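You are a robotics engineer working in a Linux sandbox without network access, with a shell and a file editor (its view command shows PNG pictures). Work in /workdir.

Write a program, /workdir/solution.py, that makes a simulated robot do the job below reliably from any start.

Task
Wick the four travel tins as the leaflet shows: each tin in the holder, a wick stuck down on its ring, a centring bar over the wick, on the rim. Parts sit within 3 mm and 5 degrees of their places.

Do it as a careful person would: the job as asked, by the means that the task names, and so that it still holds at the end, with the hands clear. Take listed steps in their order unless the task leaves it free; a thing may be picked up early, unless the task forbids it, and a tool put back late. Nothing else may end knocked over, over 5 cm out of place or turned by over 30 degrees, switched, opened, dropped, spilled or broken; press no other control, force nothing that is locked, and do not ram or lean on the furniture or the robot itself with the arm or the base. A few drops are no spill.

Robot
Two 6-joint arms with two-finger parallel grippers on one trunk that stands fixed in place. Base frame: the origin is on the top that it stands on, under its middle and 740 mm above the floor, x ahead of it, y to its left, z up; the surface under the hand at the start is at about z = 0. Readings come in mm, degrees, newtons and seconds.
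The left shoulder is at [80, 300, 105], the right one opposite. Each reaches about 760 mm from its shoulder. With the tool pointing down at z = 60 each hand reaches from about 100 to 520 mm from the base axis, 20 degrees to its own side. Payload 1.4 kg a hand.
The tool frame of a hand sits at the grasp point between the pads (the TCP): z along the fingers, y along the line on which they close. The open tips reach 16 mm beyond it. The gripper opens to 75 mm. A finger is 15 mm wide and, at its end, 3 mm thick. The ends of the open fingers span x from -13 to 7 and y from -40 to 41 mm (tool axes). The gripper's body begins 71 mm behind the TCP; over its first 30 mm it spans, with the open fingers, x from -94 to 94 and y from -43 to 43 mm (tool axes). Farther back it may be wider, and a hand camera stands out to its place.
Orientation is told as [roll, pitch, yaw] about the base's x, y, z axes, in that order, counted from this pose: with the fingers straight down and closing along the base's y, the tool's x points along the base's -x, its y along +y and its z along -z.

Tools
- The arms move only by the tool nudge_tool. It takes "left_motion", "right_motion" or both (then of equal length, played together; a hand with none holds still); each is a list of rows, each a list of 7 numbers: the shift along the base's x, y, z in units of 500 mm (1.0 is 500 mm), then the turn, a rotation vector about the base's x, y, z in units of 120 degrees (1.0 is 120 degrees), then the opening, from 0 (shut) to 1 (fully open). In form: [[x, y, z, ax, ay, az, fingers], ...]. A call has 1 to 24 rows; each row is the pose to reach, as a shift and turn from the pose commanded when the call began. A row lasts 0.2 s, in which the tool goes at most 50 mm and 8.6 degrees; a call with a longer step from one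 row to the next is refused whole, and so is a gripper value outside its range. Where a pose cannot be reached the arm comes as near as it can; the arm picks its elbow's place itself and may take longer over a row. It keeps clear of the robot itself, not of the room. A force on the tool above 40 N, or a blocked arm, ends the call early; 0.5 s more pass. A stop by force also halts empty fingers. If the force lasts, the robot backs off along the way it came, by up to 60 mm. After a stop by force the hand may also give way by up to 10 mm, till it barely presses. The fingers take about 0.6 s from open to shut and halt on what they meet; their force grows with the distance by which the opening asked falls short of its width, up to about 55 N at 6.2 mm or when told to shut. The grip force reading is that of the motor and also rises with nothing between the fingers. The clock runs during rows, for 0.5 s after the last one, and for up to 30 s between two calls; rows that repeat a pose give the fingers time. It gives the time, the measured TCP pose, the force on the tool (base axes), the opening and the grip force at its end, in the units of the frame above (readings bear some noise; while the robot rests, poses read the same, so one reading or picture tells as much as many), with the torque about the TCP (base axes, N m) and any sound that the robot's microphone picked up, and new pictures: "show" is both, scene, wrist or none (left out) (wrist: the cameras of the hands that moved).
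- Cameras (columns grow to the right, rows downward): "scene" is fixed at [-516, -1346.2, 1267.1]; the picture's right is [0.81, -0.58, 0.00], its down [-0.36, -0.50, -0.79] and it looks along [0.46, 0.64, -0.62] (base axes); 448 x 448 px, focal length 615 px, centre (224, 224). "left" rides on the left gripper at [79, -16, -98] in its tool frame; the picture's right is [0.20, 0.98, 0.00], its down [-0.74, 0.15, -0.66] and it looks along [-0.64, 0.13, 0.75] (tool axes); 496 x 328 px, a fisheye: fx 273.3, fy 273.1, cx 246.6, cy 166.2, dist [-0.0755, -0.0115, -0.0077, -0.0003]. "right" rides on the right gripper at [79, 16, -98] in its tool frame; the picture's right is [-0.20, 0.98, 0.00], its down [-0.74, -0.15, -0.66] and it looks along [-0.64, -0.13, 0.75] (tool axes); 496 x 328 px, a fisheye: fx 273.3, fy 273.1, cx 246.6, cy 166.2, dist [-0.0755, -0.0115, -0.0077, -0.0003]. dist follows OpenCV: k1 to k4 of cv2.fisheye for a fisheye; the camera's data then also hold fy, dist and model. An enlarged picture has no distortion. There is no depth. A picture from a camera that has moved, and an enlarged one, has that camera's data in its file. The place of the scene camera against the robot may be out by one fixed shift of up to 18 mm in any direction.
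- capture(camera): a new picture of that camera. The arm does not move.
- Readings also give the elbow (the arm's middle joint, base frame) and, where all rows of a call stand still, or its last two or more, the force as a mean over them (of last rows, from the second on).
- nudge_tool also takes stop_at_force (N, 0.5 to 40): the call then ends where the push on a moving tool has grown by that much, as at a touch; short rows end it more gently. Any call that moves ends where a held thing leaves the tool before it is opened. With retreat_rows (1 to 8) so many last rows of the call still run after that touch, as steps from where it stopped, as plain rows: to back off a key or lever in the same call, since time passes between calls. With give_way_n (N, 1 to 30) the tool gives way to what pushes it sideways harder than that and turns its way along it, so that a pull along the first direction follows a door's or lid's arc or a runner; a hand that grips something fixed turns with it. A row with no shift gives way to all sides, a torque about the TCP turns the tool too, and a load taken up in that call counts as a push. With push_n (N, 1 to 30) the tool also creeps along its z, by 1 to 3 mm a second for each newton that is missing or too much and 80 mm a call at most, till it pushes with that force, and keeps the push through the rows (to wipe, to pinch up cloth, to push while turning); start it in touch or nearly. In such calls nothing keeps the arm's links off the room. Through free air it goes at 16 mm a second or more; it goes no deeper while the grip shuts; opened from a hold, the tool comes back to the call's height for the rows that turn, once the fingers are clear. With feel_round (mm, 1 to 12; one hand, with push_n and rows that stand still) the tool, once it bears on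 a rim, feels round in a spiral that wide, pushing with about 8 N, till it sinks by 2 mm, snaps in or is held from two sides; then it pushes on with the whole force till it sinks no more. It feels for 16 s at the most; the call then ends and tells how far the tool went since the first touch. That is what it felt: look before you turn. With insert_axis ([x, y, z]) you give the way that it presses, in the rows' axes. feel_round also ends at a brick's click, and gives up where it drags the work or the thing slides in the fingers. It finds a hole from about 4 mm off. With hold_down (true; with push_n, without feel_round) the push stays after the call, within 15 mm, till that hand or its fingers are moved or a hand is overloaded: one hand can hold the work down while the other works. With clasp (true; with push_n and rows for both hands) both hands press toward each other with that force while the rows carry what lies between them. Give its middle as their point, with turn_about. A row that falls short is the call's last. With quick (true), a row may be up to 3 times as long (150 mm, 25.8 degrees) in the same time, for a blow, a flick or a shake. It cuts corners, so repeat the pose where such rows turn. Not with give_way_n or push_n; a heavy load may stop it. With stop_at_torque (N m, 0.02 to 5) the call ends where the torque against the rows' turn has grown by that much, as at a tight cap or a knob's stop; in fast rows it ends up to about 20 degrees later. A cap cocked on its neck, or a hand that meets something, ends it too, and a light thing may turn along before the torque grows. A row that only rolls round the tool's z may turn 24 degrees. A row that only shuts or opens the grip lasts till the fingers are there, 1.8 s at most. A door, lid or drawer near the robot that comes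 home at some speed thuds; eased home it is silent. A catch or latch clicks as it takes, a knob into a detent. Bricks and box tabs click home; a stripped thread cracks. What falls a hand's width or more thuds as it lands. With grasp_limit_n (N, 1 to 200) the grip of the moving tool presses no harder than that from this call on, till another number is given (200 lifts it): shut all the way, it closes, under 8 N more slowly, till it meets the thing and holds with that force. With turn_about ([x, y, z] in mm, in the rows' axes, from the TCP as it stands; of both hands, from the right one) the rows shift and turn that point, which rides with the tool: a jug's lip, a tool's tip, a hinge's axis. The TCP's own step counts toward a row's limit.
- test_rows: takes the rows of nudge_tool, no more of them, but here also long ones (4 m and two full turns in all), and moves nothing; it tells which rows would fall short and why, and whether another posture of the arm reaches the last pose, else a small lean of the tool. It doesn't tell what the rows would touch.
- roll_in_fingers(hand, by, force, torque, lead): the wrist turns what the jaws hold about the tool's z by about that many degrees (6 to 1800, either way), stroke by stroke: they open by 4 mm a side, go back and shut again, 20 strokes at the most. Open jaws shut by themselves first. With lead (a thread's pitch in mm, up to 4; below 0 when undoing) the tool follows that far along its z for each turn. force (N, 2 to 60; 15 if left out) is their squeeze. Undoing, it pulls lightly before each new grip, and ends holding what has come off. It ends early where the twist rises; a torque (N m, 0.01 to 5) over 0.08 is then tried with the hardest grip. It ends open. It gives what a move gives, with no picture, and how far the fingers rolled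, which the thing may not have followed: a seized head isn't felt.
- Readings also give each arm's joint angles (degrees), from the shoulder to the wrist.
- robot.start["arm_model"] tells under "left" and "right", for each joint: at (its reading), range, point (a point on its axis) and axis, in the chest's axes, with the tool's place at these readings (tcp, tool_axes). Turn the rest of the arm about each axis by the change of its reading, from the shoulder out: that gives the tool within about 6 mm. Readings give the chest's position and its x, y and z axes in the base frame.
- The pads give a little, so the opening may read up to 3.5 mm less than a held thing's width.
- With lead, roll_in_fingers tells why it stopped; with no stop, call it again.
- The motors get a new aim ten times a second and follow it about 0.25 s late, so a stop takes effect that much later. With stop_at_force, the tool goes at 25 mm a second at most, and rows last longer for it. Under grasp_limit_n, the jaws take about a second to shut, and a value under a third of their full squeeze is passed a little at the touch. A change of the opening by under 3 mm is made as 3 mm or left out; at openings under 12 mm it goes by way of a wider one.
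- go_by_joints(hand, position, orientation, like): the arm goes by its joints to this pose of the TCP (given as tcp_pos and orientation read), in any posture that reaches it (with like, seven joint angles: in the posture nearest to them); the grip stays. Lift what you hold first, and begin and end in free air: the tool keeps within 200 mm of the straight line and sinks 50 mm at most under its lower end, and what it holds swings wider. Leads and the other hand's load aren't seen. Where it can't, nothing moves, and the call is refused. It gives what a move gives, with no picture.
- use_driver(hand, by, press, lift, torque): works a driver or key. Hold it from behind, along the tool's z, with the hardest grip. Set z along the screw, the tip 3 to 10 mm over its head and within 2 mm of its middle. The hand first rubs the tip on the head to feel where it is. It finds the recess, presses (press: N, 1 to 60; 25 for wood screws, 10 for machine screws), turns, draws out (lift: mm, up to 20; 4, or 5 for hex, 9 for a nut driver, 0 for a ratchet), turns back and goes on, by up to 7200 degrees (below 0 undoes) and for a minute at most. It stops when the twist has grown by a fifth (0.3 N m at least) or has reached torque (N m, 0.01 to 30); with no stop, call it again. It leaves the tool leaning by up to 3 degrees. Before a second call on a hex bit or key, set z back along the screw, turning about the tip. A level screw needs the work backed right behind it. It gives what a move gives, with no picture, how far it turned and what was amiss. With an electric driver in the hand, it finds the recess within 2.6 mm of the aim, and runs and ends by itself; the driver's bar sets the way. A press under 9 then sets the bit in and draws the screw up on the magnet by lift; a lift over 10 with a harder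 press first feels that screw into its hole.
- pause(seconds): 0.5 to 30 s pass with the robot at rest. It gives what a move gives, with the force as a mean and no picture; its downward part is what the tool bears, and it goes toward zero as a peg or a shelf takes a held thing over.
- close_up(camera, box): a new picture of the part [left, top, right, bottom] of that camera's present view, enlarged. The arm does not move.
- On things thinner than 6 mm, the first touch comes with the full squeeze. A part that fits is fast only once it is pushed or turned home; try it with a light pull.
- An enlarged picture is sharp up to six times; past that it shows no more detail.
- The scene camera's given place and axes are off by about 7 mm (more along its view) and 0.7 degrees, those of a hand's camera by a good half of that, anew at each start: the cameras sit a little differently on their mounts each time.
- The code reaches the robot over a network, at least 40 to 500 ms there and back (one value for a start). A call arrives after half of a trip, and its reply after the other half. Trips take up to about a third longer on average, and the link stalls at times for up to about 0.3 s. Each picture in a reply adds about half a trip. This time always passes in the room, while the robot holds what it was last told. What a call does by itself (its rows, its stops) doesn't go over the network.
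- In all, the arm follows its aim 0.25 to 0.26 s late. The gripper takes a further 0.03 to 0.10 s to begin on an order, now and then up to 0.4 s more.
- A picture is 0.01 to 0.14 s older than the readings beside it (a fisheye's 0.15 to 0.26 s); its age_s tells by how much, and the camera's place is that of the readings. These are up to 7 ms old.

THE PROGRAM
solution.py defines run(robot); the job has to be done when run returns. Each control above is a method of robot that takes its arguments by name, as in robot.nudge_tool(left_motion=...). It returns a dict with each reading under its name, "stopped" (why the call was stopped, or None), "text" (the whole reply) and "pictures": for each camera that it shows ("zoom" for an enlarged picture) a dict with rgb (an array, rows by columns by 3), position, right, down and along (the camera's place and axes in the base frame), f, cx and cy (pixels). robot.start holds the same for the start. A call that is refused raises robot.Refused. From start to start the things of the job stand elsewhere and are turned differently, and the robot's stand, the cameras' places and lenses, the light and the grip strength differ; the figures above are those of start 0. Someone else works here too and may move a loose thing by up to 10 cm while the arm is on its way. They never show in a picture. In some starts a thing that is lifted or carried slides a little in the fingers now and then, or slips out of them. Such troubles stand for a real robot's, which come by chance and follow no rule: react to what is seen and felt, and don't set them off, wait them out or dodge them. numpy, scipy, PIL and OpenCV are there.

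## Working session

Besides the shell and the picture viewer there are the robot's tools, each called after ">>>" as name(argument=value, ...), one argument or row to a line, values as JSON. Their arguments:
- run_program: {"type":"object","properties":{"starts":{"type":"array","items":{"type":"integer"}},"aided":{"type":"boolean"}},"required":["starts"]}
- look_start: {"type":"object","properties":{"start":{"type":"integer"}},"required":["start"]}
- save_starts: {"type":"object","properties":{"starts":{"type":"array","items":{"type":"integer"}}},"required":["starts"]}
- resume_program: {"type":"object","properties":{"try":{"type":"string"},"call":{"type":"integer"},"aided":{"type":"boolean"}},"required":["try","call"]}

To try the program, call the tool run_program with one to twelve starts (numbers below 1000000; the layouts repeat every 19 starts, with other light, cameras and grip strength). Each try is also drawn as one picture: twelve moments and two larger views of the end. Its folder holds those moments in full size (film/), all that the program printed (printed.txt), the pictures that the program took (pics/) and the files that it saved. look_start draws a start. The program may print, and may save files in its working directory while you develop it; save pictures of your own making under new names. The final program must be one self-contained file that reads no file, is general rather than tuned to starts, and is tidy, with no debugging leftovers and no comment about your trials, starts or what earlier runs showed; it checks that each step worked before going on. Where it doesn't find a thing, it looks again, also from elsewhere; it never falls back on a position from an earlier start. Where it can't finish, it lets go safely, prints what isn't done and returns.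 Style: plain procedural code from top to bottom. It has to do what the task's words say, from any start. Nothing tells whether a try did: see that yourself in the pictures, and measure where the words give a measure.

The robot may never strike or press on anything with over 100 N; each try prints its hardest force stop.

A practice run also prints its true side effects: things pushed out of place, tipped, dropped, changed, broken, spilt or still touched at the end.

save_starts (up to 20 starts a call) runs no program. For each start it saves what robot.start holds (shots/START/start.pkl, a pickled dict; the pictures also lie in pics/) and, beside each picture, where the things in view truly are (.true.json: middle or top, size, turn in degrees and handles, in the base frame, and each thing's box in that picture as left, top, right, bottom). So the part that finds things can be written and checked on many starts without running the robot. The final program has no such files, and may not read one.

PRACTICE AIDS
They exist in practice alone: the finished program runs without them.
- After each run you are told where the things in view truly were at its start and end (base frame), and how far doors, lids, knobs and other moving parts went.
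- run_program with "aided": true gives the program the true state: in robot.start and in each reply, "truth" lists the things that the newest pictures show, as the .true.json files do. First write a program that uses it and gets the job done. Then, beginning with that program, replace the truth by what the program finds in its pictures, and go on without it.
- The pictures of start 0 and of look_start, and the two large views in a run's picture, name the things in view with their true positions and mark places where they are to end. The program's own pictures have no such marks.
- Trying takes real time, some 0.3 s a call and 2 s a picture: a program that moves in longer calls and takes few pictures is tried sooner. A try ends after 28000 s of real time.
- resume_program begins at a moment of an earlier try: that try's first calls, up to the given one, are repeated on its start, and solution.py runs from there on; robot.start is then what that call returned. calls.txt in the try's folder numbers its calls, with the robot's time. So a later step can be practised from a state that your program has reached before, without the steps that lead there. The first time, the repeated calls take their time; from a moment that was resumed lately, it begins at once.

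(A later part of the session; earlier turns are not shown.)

```bash
cd /workdir; ls; ls dev runs; cat dev/p1_base.py
```

```text
dev
pics
runs
shots
solution.py
start0
dev:
Tscene4.npy
c1.py
c2.py
c3.py
c4.py
c5.py
cal.pkl
comp_10_left.npy
comp_10_right.npy
comp_1_left.npy
comp_1_right.npy
comp_4_left.npy
comp_4_right.npy
dbg.py
e1.py
e2.py
e3.py
explib.py
geo.py
kin.py
kinpart.py
m1.py
m2.py
m3.py
m4.py
m5.py
m6.py
m7.py
m8.py
m9.py
mont.py
off.py
p1_base.py
p2_edges.py
p3_find.py
p4_measure.py
truth.py
x0.py
x1.py

runs:
002_start4
003_start4
004_start4
005_start4
006_start1
006_start10
006_start4
007_start4
008_start4
009_start4
010_start4
011_start4
012_start1
012_start10
012_start12
012_start13
012_start15
012_start17
012_start6
012_start8
import cv2
import numpy as np
from scipy.ndimage import gaussian_filter, map_coordinates
from scipy.spatial.transform import Rotation

# Sizes of the parts, in mm.
HOLDER_TOP, POCKET_FLOOR, POCKET_RADIUS, POCKET_PITCH = 16.0, 6.0, 29.6, 90.0
TIN_RADIUS, TIN_HEIGHT, TIN_FLOOR, RING_RADIUS = 29.0, 38.0, 4.0, 9.0
WICK_LENGTH, TAB_RADIUS, TAB_TOP, PLATE_TOP = 90.0, 7.5, 2.0, 6.0
BAR_HEIGHT, HUB_RADIUS = 22.0, 9.0

HANDS = ("left", "right")
JOINTS = [0, 1, 3, 4, 5, 6]
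TOOL_DOWN = np.diag([-1.0, 1.0, -1.0])
FINGERTIP = (6.0, 39.0, 14.6)

WORLD = {}
ARMS = {}


class GiveUp(Exception):
    """A step cannot be done."""


# ---------------------------------------------------------------- geometry

def turn(vector):
    """Rotation matrix of a rotation vector in degrees."""
    return Rotation.from_rotvec(vector, degrees=True).as_matrix()


def turn_vector(matrix):
    return Rotation.from_matrix(matrix).as_rotvec(degrees=True)


def frame(position=(0, 0, 0), rotation=None):
    pose = np.eye(4)
    pose[:3, 3] = position
    if rotation is not None:
        pose[:3, :3] = rotation
    return pose


def inverse(pose):
    return frame(-pose[:3, :3].T @ pose[:3, 3], pose[:3, :3].T)


def apply(pose, points):
    return np.asarray(points, float) @ pose[:3, :3].T + pose[:3, 3]


def nudged(pose, change):
    """The pose shifted by change[:3] and turned about its own origin by change[3:6]."""
    return frame(pose[:3, 3] + change[:3], turn(change[3:6]) @ pose[:3, :3])


def shifted(pose, shift):
    return frame(pose[:3, 3] + shift, pose[:3, :3])


def difference(pose, other):
    """The change that leads from other to pose."""
    return np.r_[pose[:3, 3] - other[:3, 3], turn_vector(pose[:3, :3] @ other[:3, :3].T)]


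def tool_pose(position, heading, tilt):
    """Fingers down, closing across the heading, their tips swung towards it by tilt."""
    return frame(position, turn([0, 0, heading]) @ turn([0, -tilt, 0]) @ TOOL_DOWN)


def wrap(angle, period=360.0):
    return (angle + period / 2) % period - period / 2


def bearing(vector):
    return np.degrees(np.arctan2(vector[1], vector[0]))


def unit(vector):
    return vector / (np.linalg.norm(vector, axis=-1, keepdims=True) + 1e-12)


def squared_up(matrix):
    left, _, right = np.linalg.svd(matrix)
    return left @ right


# ---------------------------------------------------------------- the arms

def set_up_arm(hand):
    start = WORLD["robot"].start
    model = start["arm_model"][hand]
    chest = np.array(start["chest position"])
    side = 1.0 if hand == "right" else -1.0
    mount = squared_up([[-0.203 * side, -0.7385, -0.643], [0.9792, -0.153 * side, -0.1332 * side], [0, -0.6567, 0.7542]])
    points = np.array(model["point"])[JOINTS] + chest
    ARMS[hand] = {
        "at": np.array(model["at"])[JOINTS],
        "range": np.array(model["range"])[JOINTS],
        "points": points,
        "axes": unit(np.array(model["axis"])[JOINTS]),
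        "tool": frame(model["tcp"] + chest, squared_up(np.array(model["tool_axes"]).T)),
        "base": points[0, :2],
        "nominal mount": frame([79, 16.3 * side, -98], mount),
        "mount": frame([79, 16.3 * side, -98], mount),
        "errors": USUAL_ERRORS,
        "spread": np.diag(ERROR_SIZES ** 2),
        "views": [],
        "opening": 1.0,
        "load": np.zeros((0, 4)),
    }


def forward(hand, angles):
    """Tool poses, joint axes and joint points for rows of joint angles."""
    arm = ARMS[hand]
    angles = np.atleast_2d(angles)
    poses = np.tile(np.eye(4), (len(angles), 1, 1))
    axes, points = [], []
    for axis, point, change in zip(arm["axes"], arm["points"], (angles - arm["at"]).T):
        axes.append(poses[:, :3, :3] @ axis)
        points.append(poses[:, :3, :3] @ point + poses[:, :3, 3])
        step = np.tile(np.eye(4), (len(angles), 1, 1))
        step[:, :3, :3] = turn(change[:, None] * axis)
        step[:, :3, 3] = point - step[:, :3, :3] @ point
        poses = poses @ step
    return poses @ arm["tool"], np.stack(axes, 1), np.stack(points, 1)


def joint_angles(hand, poses):
    """Joint angles for tool poses, and whether they reach them."""
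    arm = ARMS[hand]
    poses = np.asarray(poses).reshape(-1, 4, 4)
    wrist = poses[:, :3, 3] + poses[:, :3, :3] @ [-44, 0, -166]
    around = np.degrees(np.arctan2(wrist[:, 1] - arm["base"][1], wrist[:, 0] - arm["base"][0]))
    heading = np.degrees(np.arctan2(-poses[:, 0, 1], poses[:, 1, 1]))
    angles = np.tile([0.0, 20, 90, 60, 90, 0], (len(poses), 1))
    angles[:, 0] = around * arm["axes"][0, 2]
    angles[:, 5] = wrap(heading - around) * np.sign(arm["axes"][0, 2]) * -1
    for _ in range(14):
        reached, axes, points = forward(hand, angles)
        twist = np.radians(turn_vector(poses[:, :3, :3] @ reached[:, :3, :3].transpose(0, 2, 1)))
        miss = np.c_[poses[:, :3, 3] - reached[:, :3, 3], 200 * twist]
        rates = np.concatenate([np.cross(axes, reached[:, None, :3, 3] - points), 200 * axes], 2)
        step = np.degrees(np.linalg.solve(rates @ rates.transpose(0, 2, 1) + 20 * np.eye(6), rates @ miss[..., None])[..., 0])
        angles += step / np.maximum(1, np.abs(step).max(1, keepdims=True) / 25)
        angles[:, 2] = np.maximum(angles[:, 2], 12)
    return angles, np.linalg.norm(miss, axis=1) < 1


def read_pose(hand):
    now = WORLD["now"]
    rotation = Rotation.from_euler("xyz", now[hand + "_orientation"], degrees=True).as_matrix()
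    return frame(now[hand + "_tcp_pos"], rotation @ TOOL_DOWN)


def read_angles(hand):
    return np.array(WORLD["now"][hand + "_joint angles"])[JOINTS]


# The readings' errors: six joint offsets, three joints' sag, the arm's place and the camera's.
ERROR_SIZES = np.array([1.0, 1.0, 1.0, 3.0, 2.5, 4.0, 0.15, 0.25, 0.4,
                        20.0, 20.0, 3.0, 0.1, 0.15, 2.5, 4.0, 4.0, 4.0, 0.25, 0.25, 0.25])
USUAL_ERRORS = np.r_[np.zeros(6), 0.05, 0.1, 0.4, np.zeros(12)]
VIEW_SCATTER = np.array([0.7, 0.7, 0.5, 0.12, 0.12, 0.15])


def joint_offsets(hand, angles, errors):
    """By how much the joints truly stand off their readings."""
    poses, axes, points = forward(hand, angles)
    weights = [(points[:, 1] + points[:, 2]) / 2, (points[:, 2] + points[:, 3]) / 2, points[:, 4],
               poses[:, :3, 3] + poses[:, :3, :3] @ [-40, 0, -120]]
    offsets = np.tile(errors[:6], (len(poses), 1))
    for joint in (1, 2, 3):
        for centre, mass in list(zip(weights, (1.2, 1.0, 0.6, 0.8)))[joint - 1:]:
            moment = np.cross(centre - points[:, joint], [0, 0, -0.00981 * mass])
            offsets[:, joint] += errors[5 + joint] * (moment * axes[:, joint]).sum(1)
    return offsets


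def base_shift(hand, errors):
    base = frame([*ARMS[hand]["base"], 0])
    return nudged(base, errors[9:15]) @ inverse(base)


def correction(hand, angles, errors):
    """The transforms that take the read tool pose to the true one, for rows of joint angles."""
    truly = forward(hand, angles + joint_offsets(hand, angles, errors))[0]
    return base_shift(hand, errors) @ truly @ np.linalg.inv(forward(hand, angles)[0])


def camera_mount(hand, errors):
    return nudged(ARMS[hand]["nominal mount"], errors[15:21])


def true_pose(hand):
    return correction(hand, read_angles(hand), ARMS[hand]["errors"])[0] @ read_pose(hand)


def posture(hand, poses):
    """Joint readings for true tool poses, and for each the degrees left to the nearest joint limit."""
    arm = ARMS[hand]
    angles, reached = joint_angles(hand, inverse(base_shift(hand, arm["errors"])) @ poses)
    angles -= joint_offsets(hand, angles, arm["errors"])
    margin = np.minimum(angles - arm["range"][:, 0], arm["range"][:, 1] - angles)
    margin[:, 2] = np.minimum(margin[:, 2], (angles[:, 2] - 22) / 2)
    return angles, np.where(reached, margin.min(1), -30)


def reading_for(hand, pose):
    """What the tool's pose has to read for the tool to be at this true pose."""
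    return inverse(correction(hand, posture(hand, pose)[0], ARMS[hand]["errors"])[0]) @ pose


def model_cameras(hand, views, errors):
    angles = np.array([view["angles"] for view in views])
    return correction(hand, angles, errors) @ np.array([view["read"] for view in views]) @ camera_mount(hand, errors)


def camera_rates(hand, views):
    """The modelled camera poses of the views, and how they change with each of the errors."""
    errors = ARMS[hand]["errors"]
    cameras = model_cameras(hand, views, errors)
    rates = np.zeros((len(views), 6, len(errors)))
    for k in range(len(errors)):
        moved = model_cameras(hand, views, errors + 0.01 * np.eye(len(errors))[k])
        rates[:, :3, k] = (moved[:, :3, 3] - cameras[:, :3, 3]) / 0.01
        rates[:, 3:, k] = turn_vector(moved[:, :3, :3] @ cameras[:, :3, :3].transpose(0, 2, 1)) / 0.01
    return cameras, rates


def calibrate(hand):
    """Fit the arm's errors to all views in which the holder told where the camera was."""
    arm = ARMS[hand]
    for _ in range(3):
        normal = np.diag(ERROR_SIZES ** -2.0)
        pull = normal @ (USUAL_ERRORS - arm["errors"])
        if arm["views"]:
            for view, camera, rates in zip(arm["views"], *camera_rates(hand, arm["views"])):
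                weight = np.linalg.inv(view["spread"] + np.diag(VIEW_SCATTER ** 2))
                miss = difference(view["camera"], camera)
                weight = weight / (1 + (miss @ weight @ miss / 30 if view.get("used") else 0))
                normal += rates.T @ weight @ rates
                pull += rates.T @ weight @ miss
                view["used"] = True
        if "tips" in arm:
            def tip_places(errors):
                return apply(inverse(camera_mount(hand, errors)), fingertips()).ravel()
            rates = np.array([tip_places(arm["errors"] + step) - tip_places(arm["errors"] - step)
                              for step in 0.01 * np.eye(len(pull))]).T / 0.02
            normal += rates.T @ rates / 0.1
            pull += rates.T @ (arm["tips"].ravel() - tip_places(arm["errors"])) / 0.1
        arm["spread"] = np.linalg.inv(normal)
        arm["errors"] = arm["errors"] + arm["spread"] @ pull
    arm["mount"] = camera_mount(hand, arm["errors"])


def fingertips():
    return np.array([FINGERTIP, FINGERTIP]) * [[1, -1, 1], [1, 1, 1]]


def call(name, **arguments):
    """Use one of the robot's controls and keep its readings."""
    reply = getattr(WORLD["robot"], name)(**arguments)
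    if "left_tcp_pos" in reply:
        WORLD["now"] = reply
    return reply


def play(hand, readings, **options):
    """One call that takes the tool's reading through these poses, from the one it has."""
    here = read_pose(hand)
    rows = [[*(change[:3] / 500), *(change[3:] / 120), ARMS[hand]["opening"]]
            for change in (difference(reading, here) for reading in readings)]
    return call("nudge_tool", **{hand + "_motion": np.round(rows, 6).tolist()}, **options)


def between(start, goal, step):
    """Poses on the straight way to the goal, at most step mm and 7 degrees apart."""
    change = difference(goal, start)
    count = int(max(1, np.ceil(np.linalg.norm(change[:3]) / step), np.ceil(np.linalg.norm(change[3:]) / 7)))
    return [nudged(start, change * (k + 1) / count) for k in range(count)]


def follow(hand, readings, **options):
    while True:
        reply = play(hand, readings[:14], **options)
        readings = readings[14:]
        if reply["stopped"] or not len(readings):
            return reply


def move(hand, goal, step=30, **options):
    """Go straight to a true pose."""
    return follow(hand, between(read_pose(hand), reading_for(hand, goal), step), **options)


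def stand(hand, rows=1, **options):
    return play(hand, [read_pose(hand)] * rows, **options)


def set_fingers(hand, width, **options):
    ARMS[hand]["opening"] = width / 75
    return stand(hand, 2, **options)


# ---------------------------------------------------------------- pictures

def pixels(view, points):
    """Where points given in the camera's frame lie in the picture."""
    x, y, z = np.moveaxis(np.asarray(points, float), -1, 0)
    if view.get("model") == "fisheye":
        radius = np.hypot(x, y) + 1e-9
        angle = np.minimum(np.arctan2(radius, z), 1.3)
        scale = angle * np.polyval([*view["dist"][::-1], 1], angle ** 2) / radius
    else:
        scale = 1 / np.maximum(z, 1e-3)
    return np.stack([view["cx"] + view["f"] * scale * x, view["cy"] + view.get("fy", view["f"]) * scale * y], -1)


def project(view, points):
    return pixels(view, apply(inverse(view["camera"]), points))


def rays(view, places):
    """Unit directions in the camera's frame through places of the picture."""
    flat = (np.asarray(places, float) - [view["cx"], view["cy"]]) / [view["f"], view.get("fy", view["f"])]
    if view.get("model") != "fisheye":
        return unit(np.concatenate([flat, np.ones_like(flat[..., :1])], -1))
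    bent = angle = np.linalg.norm(flat, axis=-1, keepdims=True)
    for _ in range(8):
        angle = np.minimum(bent / np.polyval([*view["dist"][::-1], 1], angle ** 2), 1.3)
    return np.concatenate([np.sin(angle) * unit(flat), np.cos(angle)], -1)


def on_level(view, places, height):
    """The points at this height that the places of the picture show."""
    camera = view["camera"]
    ways = rays(view, places) @ camera[:3, :3].T
    return camera[:3, 3] + ways * (height - camera[2, 3]) / np.minimum(ways[..., 2:], -0.02)


def sample(image, places):
    return map_coordinates(image, [places[..., 1] - 0.5, places[..., 0] - 0.5], order=1, mode="nearest")


def in_picture(view, places, border=0):
    height, width = view["rgb"].shape[:2]
    return ((places > border) & (places < [width - border, height - border])).all(-1)


def as_view(hand, picture):
    view = dict(picture, hand=hand, angles=read_angles(hand), read=read_pose(hand), opening=WORLD["now"][hand + "_opening"])
    view["camera"] = true_pose(hand) @ ARMS[hand]["mount"]
    view["image"] = gaussian_filter(picture["rgb"].astype(np.float32), (0.6, 0.6, 0))
    return view


def look(hand):
    return as_view(hand, call("capture", camera=hand)["pictures"][hand])


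def look_closer(hand, points, border=8):
    """An enlarged picture that holds these points."""
    lens = WORLD["robot"].start["pictures"][hand]
    size = np.array(lens["rgb"].shape[1::-1])
    places = pixels(lens, apply(inverse(true_pose(hand) @ ARMS[hand]["mount"]), points))
    half = np.clip(np.ptp(places, axis=0).max() / 2 + border, 42, size[1] / 2 - 1)
    middle = np.clip((places.min(0) + places.max(0)) / 2, half, size - half)
    box = [int(value) for value in np.r_[middle - half, middle + half]]
    return as_view(hand, call("close_up", camera=hand, box=box)["pictures"]["zoom"])
```

```bash
cd /workdir; cat dev/p2_edges.py dev/p3_find.py
```

```text
# ---------------------------------------------------------------- fitting shapes to edges

# How an edge shows: colour weights, and whether it is a step down outwards or any step.
WOOD_EDGE = (0.8, 0.2, 0.0, "down")
HOLE_EDGE = (-0.8, -0.2, 0.0, "down")
RIM_EDGE = (0.0, 0.2, 0.8, "down")
LIGHT_EDGE = (0.33, 0.33, 0.33, "down")
DARK_EDGE = (-0.33, -0.33, -0.33, "down")
ANY_EDGE = (1.0, 1.0, 1.0, "any")


def circle(centre, radius, count, look_as):
    angle = (np.arange(count) + 0.5) * 2 * np.pi / count
    outward = np.c_[np.cos(angle), np.sin(angle), np.zeros(count)]
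    return centre + radius * outward, np.cross([0, 0, 1], outward), look_as


def line(start, end, count, look_as):
    start, end = np.array(start, float), np.array(end, float)
    share = (np.arange(count)[:, None] + 0.5) / count
    return start + share * (end - start), np.tile(unit(end - start), (count, 1)), look_as


def rectangle(half_x, half_y, height, spacing, look_as):
    corners = np.array([[half_x, -half_y, height], [half_x, half_y, height], [-half_x, half_y, height], [-half_x, -half_y, height]])
    return [line(a, b, int(np.linalg.norm(b - a) / spacing), look_as) for a, b in zip(corners, np.roll(corners, -1, 0))]


def only(edge, keep):
    return edge[0][keep], edge[1][keep], edge[2]


def outline_mask(view, bodies, grow=3):
    """Mask of the picture's parts that these convex sets of points cover."""
    mask = np.zeros(view["rgb"].shape[:2], np.uint8)
    for body in bodies:
        places = np.clip(project(view, body), -3000, 3000)
        cv2.fillConvexPoly(mask, cv2.convexHull(np.round(places - 0.5).astype(np.int32)), 1)
    return cv2.dilate(mask, np.ones((2 * grow + 1, 2 * grow + 1), np.uint8)) > 0


def cylinder(centre, radius, low, high):
    return np.vstack([circle(np.r_[centre[:2], z], radius, 20, None)[0] for z in (low, high)])


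def hand_mask(view):
    """Where the hand's own fingers and body, or the lens's rim, hide the room."""
    hand = view["hand"]
    tool = view["camera"] @ inverse(ARMS[hand]["mount"])
    half = view["opening"] / 2
    sections = [(16, -3, 6.5, 3), (-4, -13, 7.5, 8), (-30, -30, 9, 21), (-52, -45, 10, 32), (-71, -58, 10, 32)]
    bodies = []
    for side in (-1, 1):
        rings = [[(x, side * (half + y), z) for x in (back, front) for y in (0, thick)] for z, back, front, thick in sections]
        bodies += [apply(tool, a + b) for a, b in zip(rings, rings[1:])]
    bodies += [apply(tool, [(x, y, z) for x in (-60, 15) for y in (edge, edge + 20) for z in (-69, -95)]) for edge in range(-60, 60, 20)]
    mask = outline_mask(view, bodies, int(round(view["f"] / 130)))
    if view.get("model") == "fisheye":
        rows, columns = np.indices(mask.shape)
        mask |= np.hypot(columns - view["cx"], rows - view["cy"]) > 246
    return mask


def find_edges(view, points, tangents, looks, reach, hidden):
    """For each model point (in the camera's frame), the picture's edge nearest across it."""
    places = pixels(view, points)
    along = unit(pixels(view, points + 0.1 * tangents) - places)
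    outward = np.c_[-along[:, 1], along[:, 0]]
    offsets = np.arange(-reach - 2, reach + 2.01, 0.5)
    grid = places[:, None] + outward[:, None] * offsets[:, None]
    profile = sum(np.stack([sample(view["image"][..., c], grid + k * along[:, None]) for c in range(3)], -1) for k in (-1.2, 0, 1.2)) / 3
    weights = np.array([each[:3] for each in looks])
    kinds = np.array([each[3] for each in looks])
    level = (profile * weights[:, None]).sum(-1)
    response = level[:, 2:-6] - level[:, 6:-2]
    response = np.where((kinds == "any")[:, None], np.linalg.norm(profile[:, 2:-6] - profile[:, 6:-2], axis=-1) / 1.7, response)
    offsets = offsets[4:-4]
    peak = np.zeros(response.shape, bool)
    peak[:, 1:-1] = (response[:, 1:-1] >= response[:, :-2]) & (response[:, 1:-1] > response[:, 2:])
    peak &= sample(hidden.astype(np.uint8), grid[:, 4:-4]) == 0
    best = np.clip(np.where(peak, response * np.exp(-0.7 * (offsets / reach) ** 2), 0).argmax(1), 1, len(offsets) - 2)
    rows = np.arange(len(points))
    before, at, after = (response[rows, best + k] for k in (-1, 0, 1))
    offset = offsets[best] + 0.25 * np.clip((before - after) / np.minimum(before - 2 * at + after, -1e-6), -1, 1)
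    visible = in_picture(view, places, 4) & (points[:, 2] > 10) & (sample(hidden.astype(np.uint8), places) == 0)
    found = visible & peak[rows, best] & (at > 2 + 0.04 * profile.mean((1, 2)))
    return places + outward * offset[:, None], outward, found, visible


def fit_shape(view, edges, placing, spread, reaches, hidden, start=None, noise=1.2):
    """Find the parameters with which placing(parameters) puts the edges, in the camera's frame, on those of the picture.

    spread is the parameters' covariance beforehand. Gives the parameters, the information that the picture adds,
    the number of edge points that agree and their share of the visible ones."""
    points, tangents = np.vstack([edge[0] for edge in edges]), np.vstack([edge[1] for edge in edges])
    looks = [edge[2] for edge in edges for _ in edge[0]]
    prior = np.linalg.inv(spread)
    values = np.zeros(len(prior)) if start is None else np.array(start, float)
    for reach in reaches:
        pose = placing(values)
        targets, outward, found, visible = find_edges(view, apply(pose, points), tangents @ pose[:3, :3].T, looks, reach, hidden)

        def misses(values):
            return ((pixels(view, apply(placing(values), points[found])) - targets[found]) * outward[found]).sum(1)

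        rates = np.array([misses(values + step) - misses(values) for step in 0.01 * np.eye(len(values))]).T / 0.01
        for scale in (reach / 2, reach / 3, reach / 4, reach / 5):
            miss = misses(values)
            weight = 1 / (1 + (miss / max(scale, 0.5)) ** 2) ** 2 / noise ** 2
            information = rates.T @ (rates * weight[:, None])
            values = values - np.linalg.solve(information + prior, rates.T @ (weight * miss) + prior @ values)
    agree = int((np.abs(misses(values)) < max(0.8, view["f"] / 700)).sum())
    return values, information, agree, agree / max(visible.sum(), 1)


def pocket(index):
    """Middle of a pocket, on the table's level."""
    return apply(WORLD["holder"], [0, (index - 1.5) * POCKET_PITCH, 0])


def holder_edges():
    edges = rectangle(45, 195, HOLDER_TOP, 6, WOOD_EDGE)
    edges += [circle([32 * a, 182 * b, HOLDER_TOP + 0.3], 3.9, 8, ANY_EDGE) for a in (-1, 1) for b in (-1, 1)]
    for index in range(4):
        if index not in WORLD["tins"]:
            edges.append(circle([0, (index - 1.5) * POCKET_PITCH, HOLDER_TOP], POCKET_RADIUS, 40, HOLE_EDGE))
    return edges


def update_camera(view):
    view["camera"] = model_cameras(view["hand"], [view], ARMS[view["hand"]]["errors"])[0]


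def sight_holder(view, bodies=()):
    """Find the holder's edges in a view and learn from them. Gives its pose as seen from there, or None."""
    hand = view["hand"]
    update_camera(view)
    tins = [cylinder(pocket(index), TIN_RADIUS, HOLDER_TOP, POCKET_FLOOR + TIN_HEIGHT) for index in WORLD["tins"]]
    hidden = hand_mask(view) | outline_mask(view, [*tins, *bodies])
    rates = camera_rates(hand, [view])[1][0]
    spread = rates @ ARMS[hand]["spread"] @ rates.T + np.diag(VIEW_SCATTER ** 2)
    guess = view["camera"]

    def placing(change):
        return inverse(nudged(guess, change)) @ WORLD["holder"]

    doubt = view["f"] * (np.radians(np.sqrt(np.trace(spread[3:, 3:]))) + np.sqrt(np.trace(spread[:3, :3])) / 300)
    reaches = [reach for reach in (24, 16, 10) if reach < 3 * doubt] + [6, 4, 3, 2, 2]
    starts = np.random.default_rng(0).multivariate_normal(np.zeros(6), spread, int(min(doubt // 2, 14)))
    fits = [fit_shape(view, holder_edges(), placing, spread, reaches, hidden, start) for start in [None, *starts]]
    change, information, agree, share = max(fits, key=lambda fit: fit[2])
    if share < 0.65 or agree < (130 if doubt > 10 else 50):
        return None
    own_spread = np.linalg.inv(information + 1e-4 * np.eye(6))
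    own_change = own_spread @ (information + np.linalg.inv(spread)) @ change
    ARMS[hand]["views"].append({"angles": view["angles"], "read": view["read"], "camera": nudged(guess, own_change), "spread": own_spread})
    calibrate(hand)
    update_camera(view)
    return view["camera"] @ placing(change)


def find_fingertips(hand, views):
    """Where the open fingers' tips lie in the camera's frame, from the mean of several pictures."""
    view, mount = views[0], ARMS[hand]["nominal mount"]
    mean = np.mean([each["rgb"] for each in views], 0).max(2).astype(np.float32)
    places = []
    for tip in apply(inverse(mount), fingertips()):
        corner = (pixels(view, tip) - [32, 28]).astype(int)
        patch = cv2.resize(mean[corner[1]:corner[1] + 72, corner[0]:corner[0] + 64], None, fx=6, fy=6, interpolation=cv2.INTER_CUBIC)
        threshold = np.percentile(patch, [8, 45]).mean()
        for _ in range(2):
            _, labels, stats, _ = cv2.connectedComponentsWithStats((patch < threshold).astype(np.uint8))
            rows, columns = np.nonzero(labels == 1 + stats[1:, 4].argmax())
            top = rows < rows.min() + 15
            x, y = int(columns[top].mean()), int(rows[top].mean())
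            threshold = np.percentile(patch[max(0, y - 36):y + 48, max(0, x - 36):x + 36], [8, 65]).mean()
        places.append(corner + (np.array([columns[top].mean(), rows[top].mean()]) + 0.5) / 6)
    ways = rays(view, places)
    across = mount[:3, :3].T @ [0, 2 * FINGERTIP[1], 0]
    lengths, miss = np.linalg.lstsq(np.c_[-ways[0], ways[1]], across, rcond=None)[:2]
    tips = ways * lengths[:, None]
    if miss[0] < 1.5 ** 2 and np.linalg.norm(apply(mount, tips) - fingertips(), axis=1).max() < 20:
        ARMS[hand]["tips"] = tips


# ---------------------------------------------------------------- finding things by colour

GREEN, GREY, WARM, REDNESS, LIGHT, SEEN = range(6)
TABLE_MIDDLE, TABLE_HALF = (300, 0), (440, 840)


def learn_table_colour(hand, views):
    colours = np.vstack([view["image"][~hand_mask(view)][::7] for view in views])
    green = (colours[:, 1] > 1.1 * colours[:, 0]) & (colours[:, 1] > colours[:, 2]) & (colours[:, 1] > 25)
    ARMS[hand]["table colour"] = np.median(colours[green], 0)


def colour_classes(view):
    """Layers for the colours and the brightness, told against the table's, and for what the hand does not hide."""
    if "classes" not in view:
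        logs = np.log((view["image"] + 3) / (ARMS[view["hand"]]["table colour"] + 3))
        light = logs[..., 1]
        red, blue = logs[..., 0] - light, logs[..., 2] - light
        seen = ~hand_mask(view)
        lit = logs.max(-1) > -0.55
        grey = (red < 0.53) & (blue > -0.21)
        layers = [(red < 0.17) & (light > -1.0), (red >= 0.17) & grey & lit, (red >= 0.17) & ~grey & lit,
                  np.clip(red, 0, 1) * lit, np.clip((light + 1) / 2.5, 0, 1), 1]
        view["classes"] = np.stack([layer * seen * 255 for layer in layers], -1).astype(np.uint8)
    return view["classes"]


def top_view(views, height, middle=TABLE_MIDDLE, half=TABLE_HALF, cell=2):
    """The places of a level grid, and the share of each colour that the views show there."""
    axes = [np.arange(centre - span, centre + span + 1, cell) for centre, span in zip(middle[:2], half)]
    grid = np.stack(np.meshgrid(*axes, [height], indexing="ij"), -1)[:, :, 0].astype(np.float32)
    shares = np.zeros((*grid.shape[:2], 6), np.float32)
    for view in views:
        points = apply(inverse(view["camera"]), grid)
        places = (pixels(view, points) - 0.5).astype(np.float32)
        distance = np.linalg.norm(points, axis=-1)
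        weight = (300 / distance) ** 5 * (points[..., 2] > 0.4 * distance)
        classes = colour_classes(view)
        shares += np.dstack([cv2.remap(classes[..., k:k + 3].copy(), places, None, cv2.INTER_LINEAR) for k in (0, 3)]) * weight[..., None] / 255
    return grid, shares / (shares[..., SEEN:] + 0.002)


def stencil(half_length, half_width, yaw, cell, round_ends=False):
    """A turned rectangle, or a disc, that sums to one."""
    reach = int(np.hypot(half_length, half_width) / cell) + 1
    x, y = np.mgrid[-reach:reach + 1, -reach:reach + 1] * cell
    along, across = turn([0, 0, -yaw])[:2, :2] @ [x.ravel(), y.ravel()]
    inside = half_length - np.hypot(along, across) if round_ends else np.minimum(half_length - abs(along), half_width - abs(across))
    return np.clip(inside / cell + 0.5, 0, 1).reshape(x.shape).astype(np.float32)


def best_places(grid, scores, least, apart):
    """Poses at the peaks of score maps, one map for each yaw, the best first."""
    yaws = list(scores)
    stack = np.array([scores[yaw] for yaw in yaws])
    score, found = stack.max(0), []
    while score.max() > least and len(found) < 12:
        peak = np.unravel_index(score.argmax(), score.shape)
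        found.append((float(score[peak]), frame([*grid[peak][:2], 0], turn([0, 0, yaws[stack[:, peak[0], peak[1]].argmax()]]))))
        score = np.where(np.linalg.norm(grid - grid[peak], axis=-1) < apart, 0, score)
    return found


def shape_means(shares, inside, outside, size, band, yaw, cell, round_ends=False):
    """At each place the mean of some layers within a shape, and of others in a band round it."""
    near, far = (stencil(size[0] + width, size[1] + width, yaw, cell, round_ends) for width in band)
    kernels = stencil(*size, yaw, cell, round_ends), far - np.pad(near, (len(far) - len(near)) // 2)
    means = []
    for layers, kernel in zip((inside, outside), kernels):
        part, seen = (cv2.filter2D(shares[..., chosen].sum(-1), -1, kernel / kernel.sum(), borderType=cv2.BORDER_CONSTANT)
                      for chosen in (layers, [SEEN]))
        means.append(part / np.maximum(seen, 0.75))
    return np.array(means)


def spot_holder(views):
    grid, shares = top_view(views, HOLDER_TOP, cell=5)
    scores = {yaw: shape_means(shares, [GREY, WARM], [GREEN], (195, 45), (6, 26), yaw, 5).prod(0) for yaw in range(0, 180, 2)}
    return best_places(grid, scores, 0.5, 200)


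def spot_tins(views, *window):
    grid, shares = top_view(views, TIN_HEIGHT, *window)
    score = shape_means(shares, [GREY], [GREEN, WARM], (27, 27), (4, 12), 0, 2, True).prod(0)
    return best_places(grid, {0: score}, 0.55, 50)


def spot_bars(views, *window):
    grid, shares = top_view(views, 10, *window)
    on_table = cv2.blur(shares[..., GREEN], (70, 70)) > 0.15
    scores = {}
    for yaw in range(0, 180, 6):
        bar, around = shape_means(shares, [REDNESS], [REDNESS], (34, 6), (5, 11), yaw, 2)
        scores[yaw] = (bar - around) * (bar > 0.5) * on_table
    return best_places(grid, scores, 0.36, 30)


def spot_plate(views, *window):
    grid, shares = top_view(views, PLATE_TOP, *window)
    scores = {yaw: shape_means(shares, [GREY, WARM], [GREEN], (98, 28), (4, 12), yaw, 2).prod(0) for yaw in range(0, 180, 2)}
    return best_places(grid, scores, 0.4, 150)


def spot_wicks(views, *window):
    grid, shares = top_view(views, PLATE_TOP + 1, *window)
    tab, around = shape_means(shares, [LIGHT], [LIGHT], (6, 6), (3, 8), 0, 2, True)
    on_plate = shape_means(shares, [GREY, WARM], [GREY, WARM], (6, 6), (3, 8), 0, 2, True).prod(0)
    return best_places(grid, {0: (around - tab) * 5 * on_plate ** 4}, 0.15, 25)
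```

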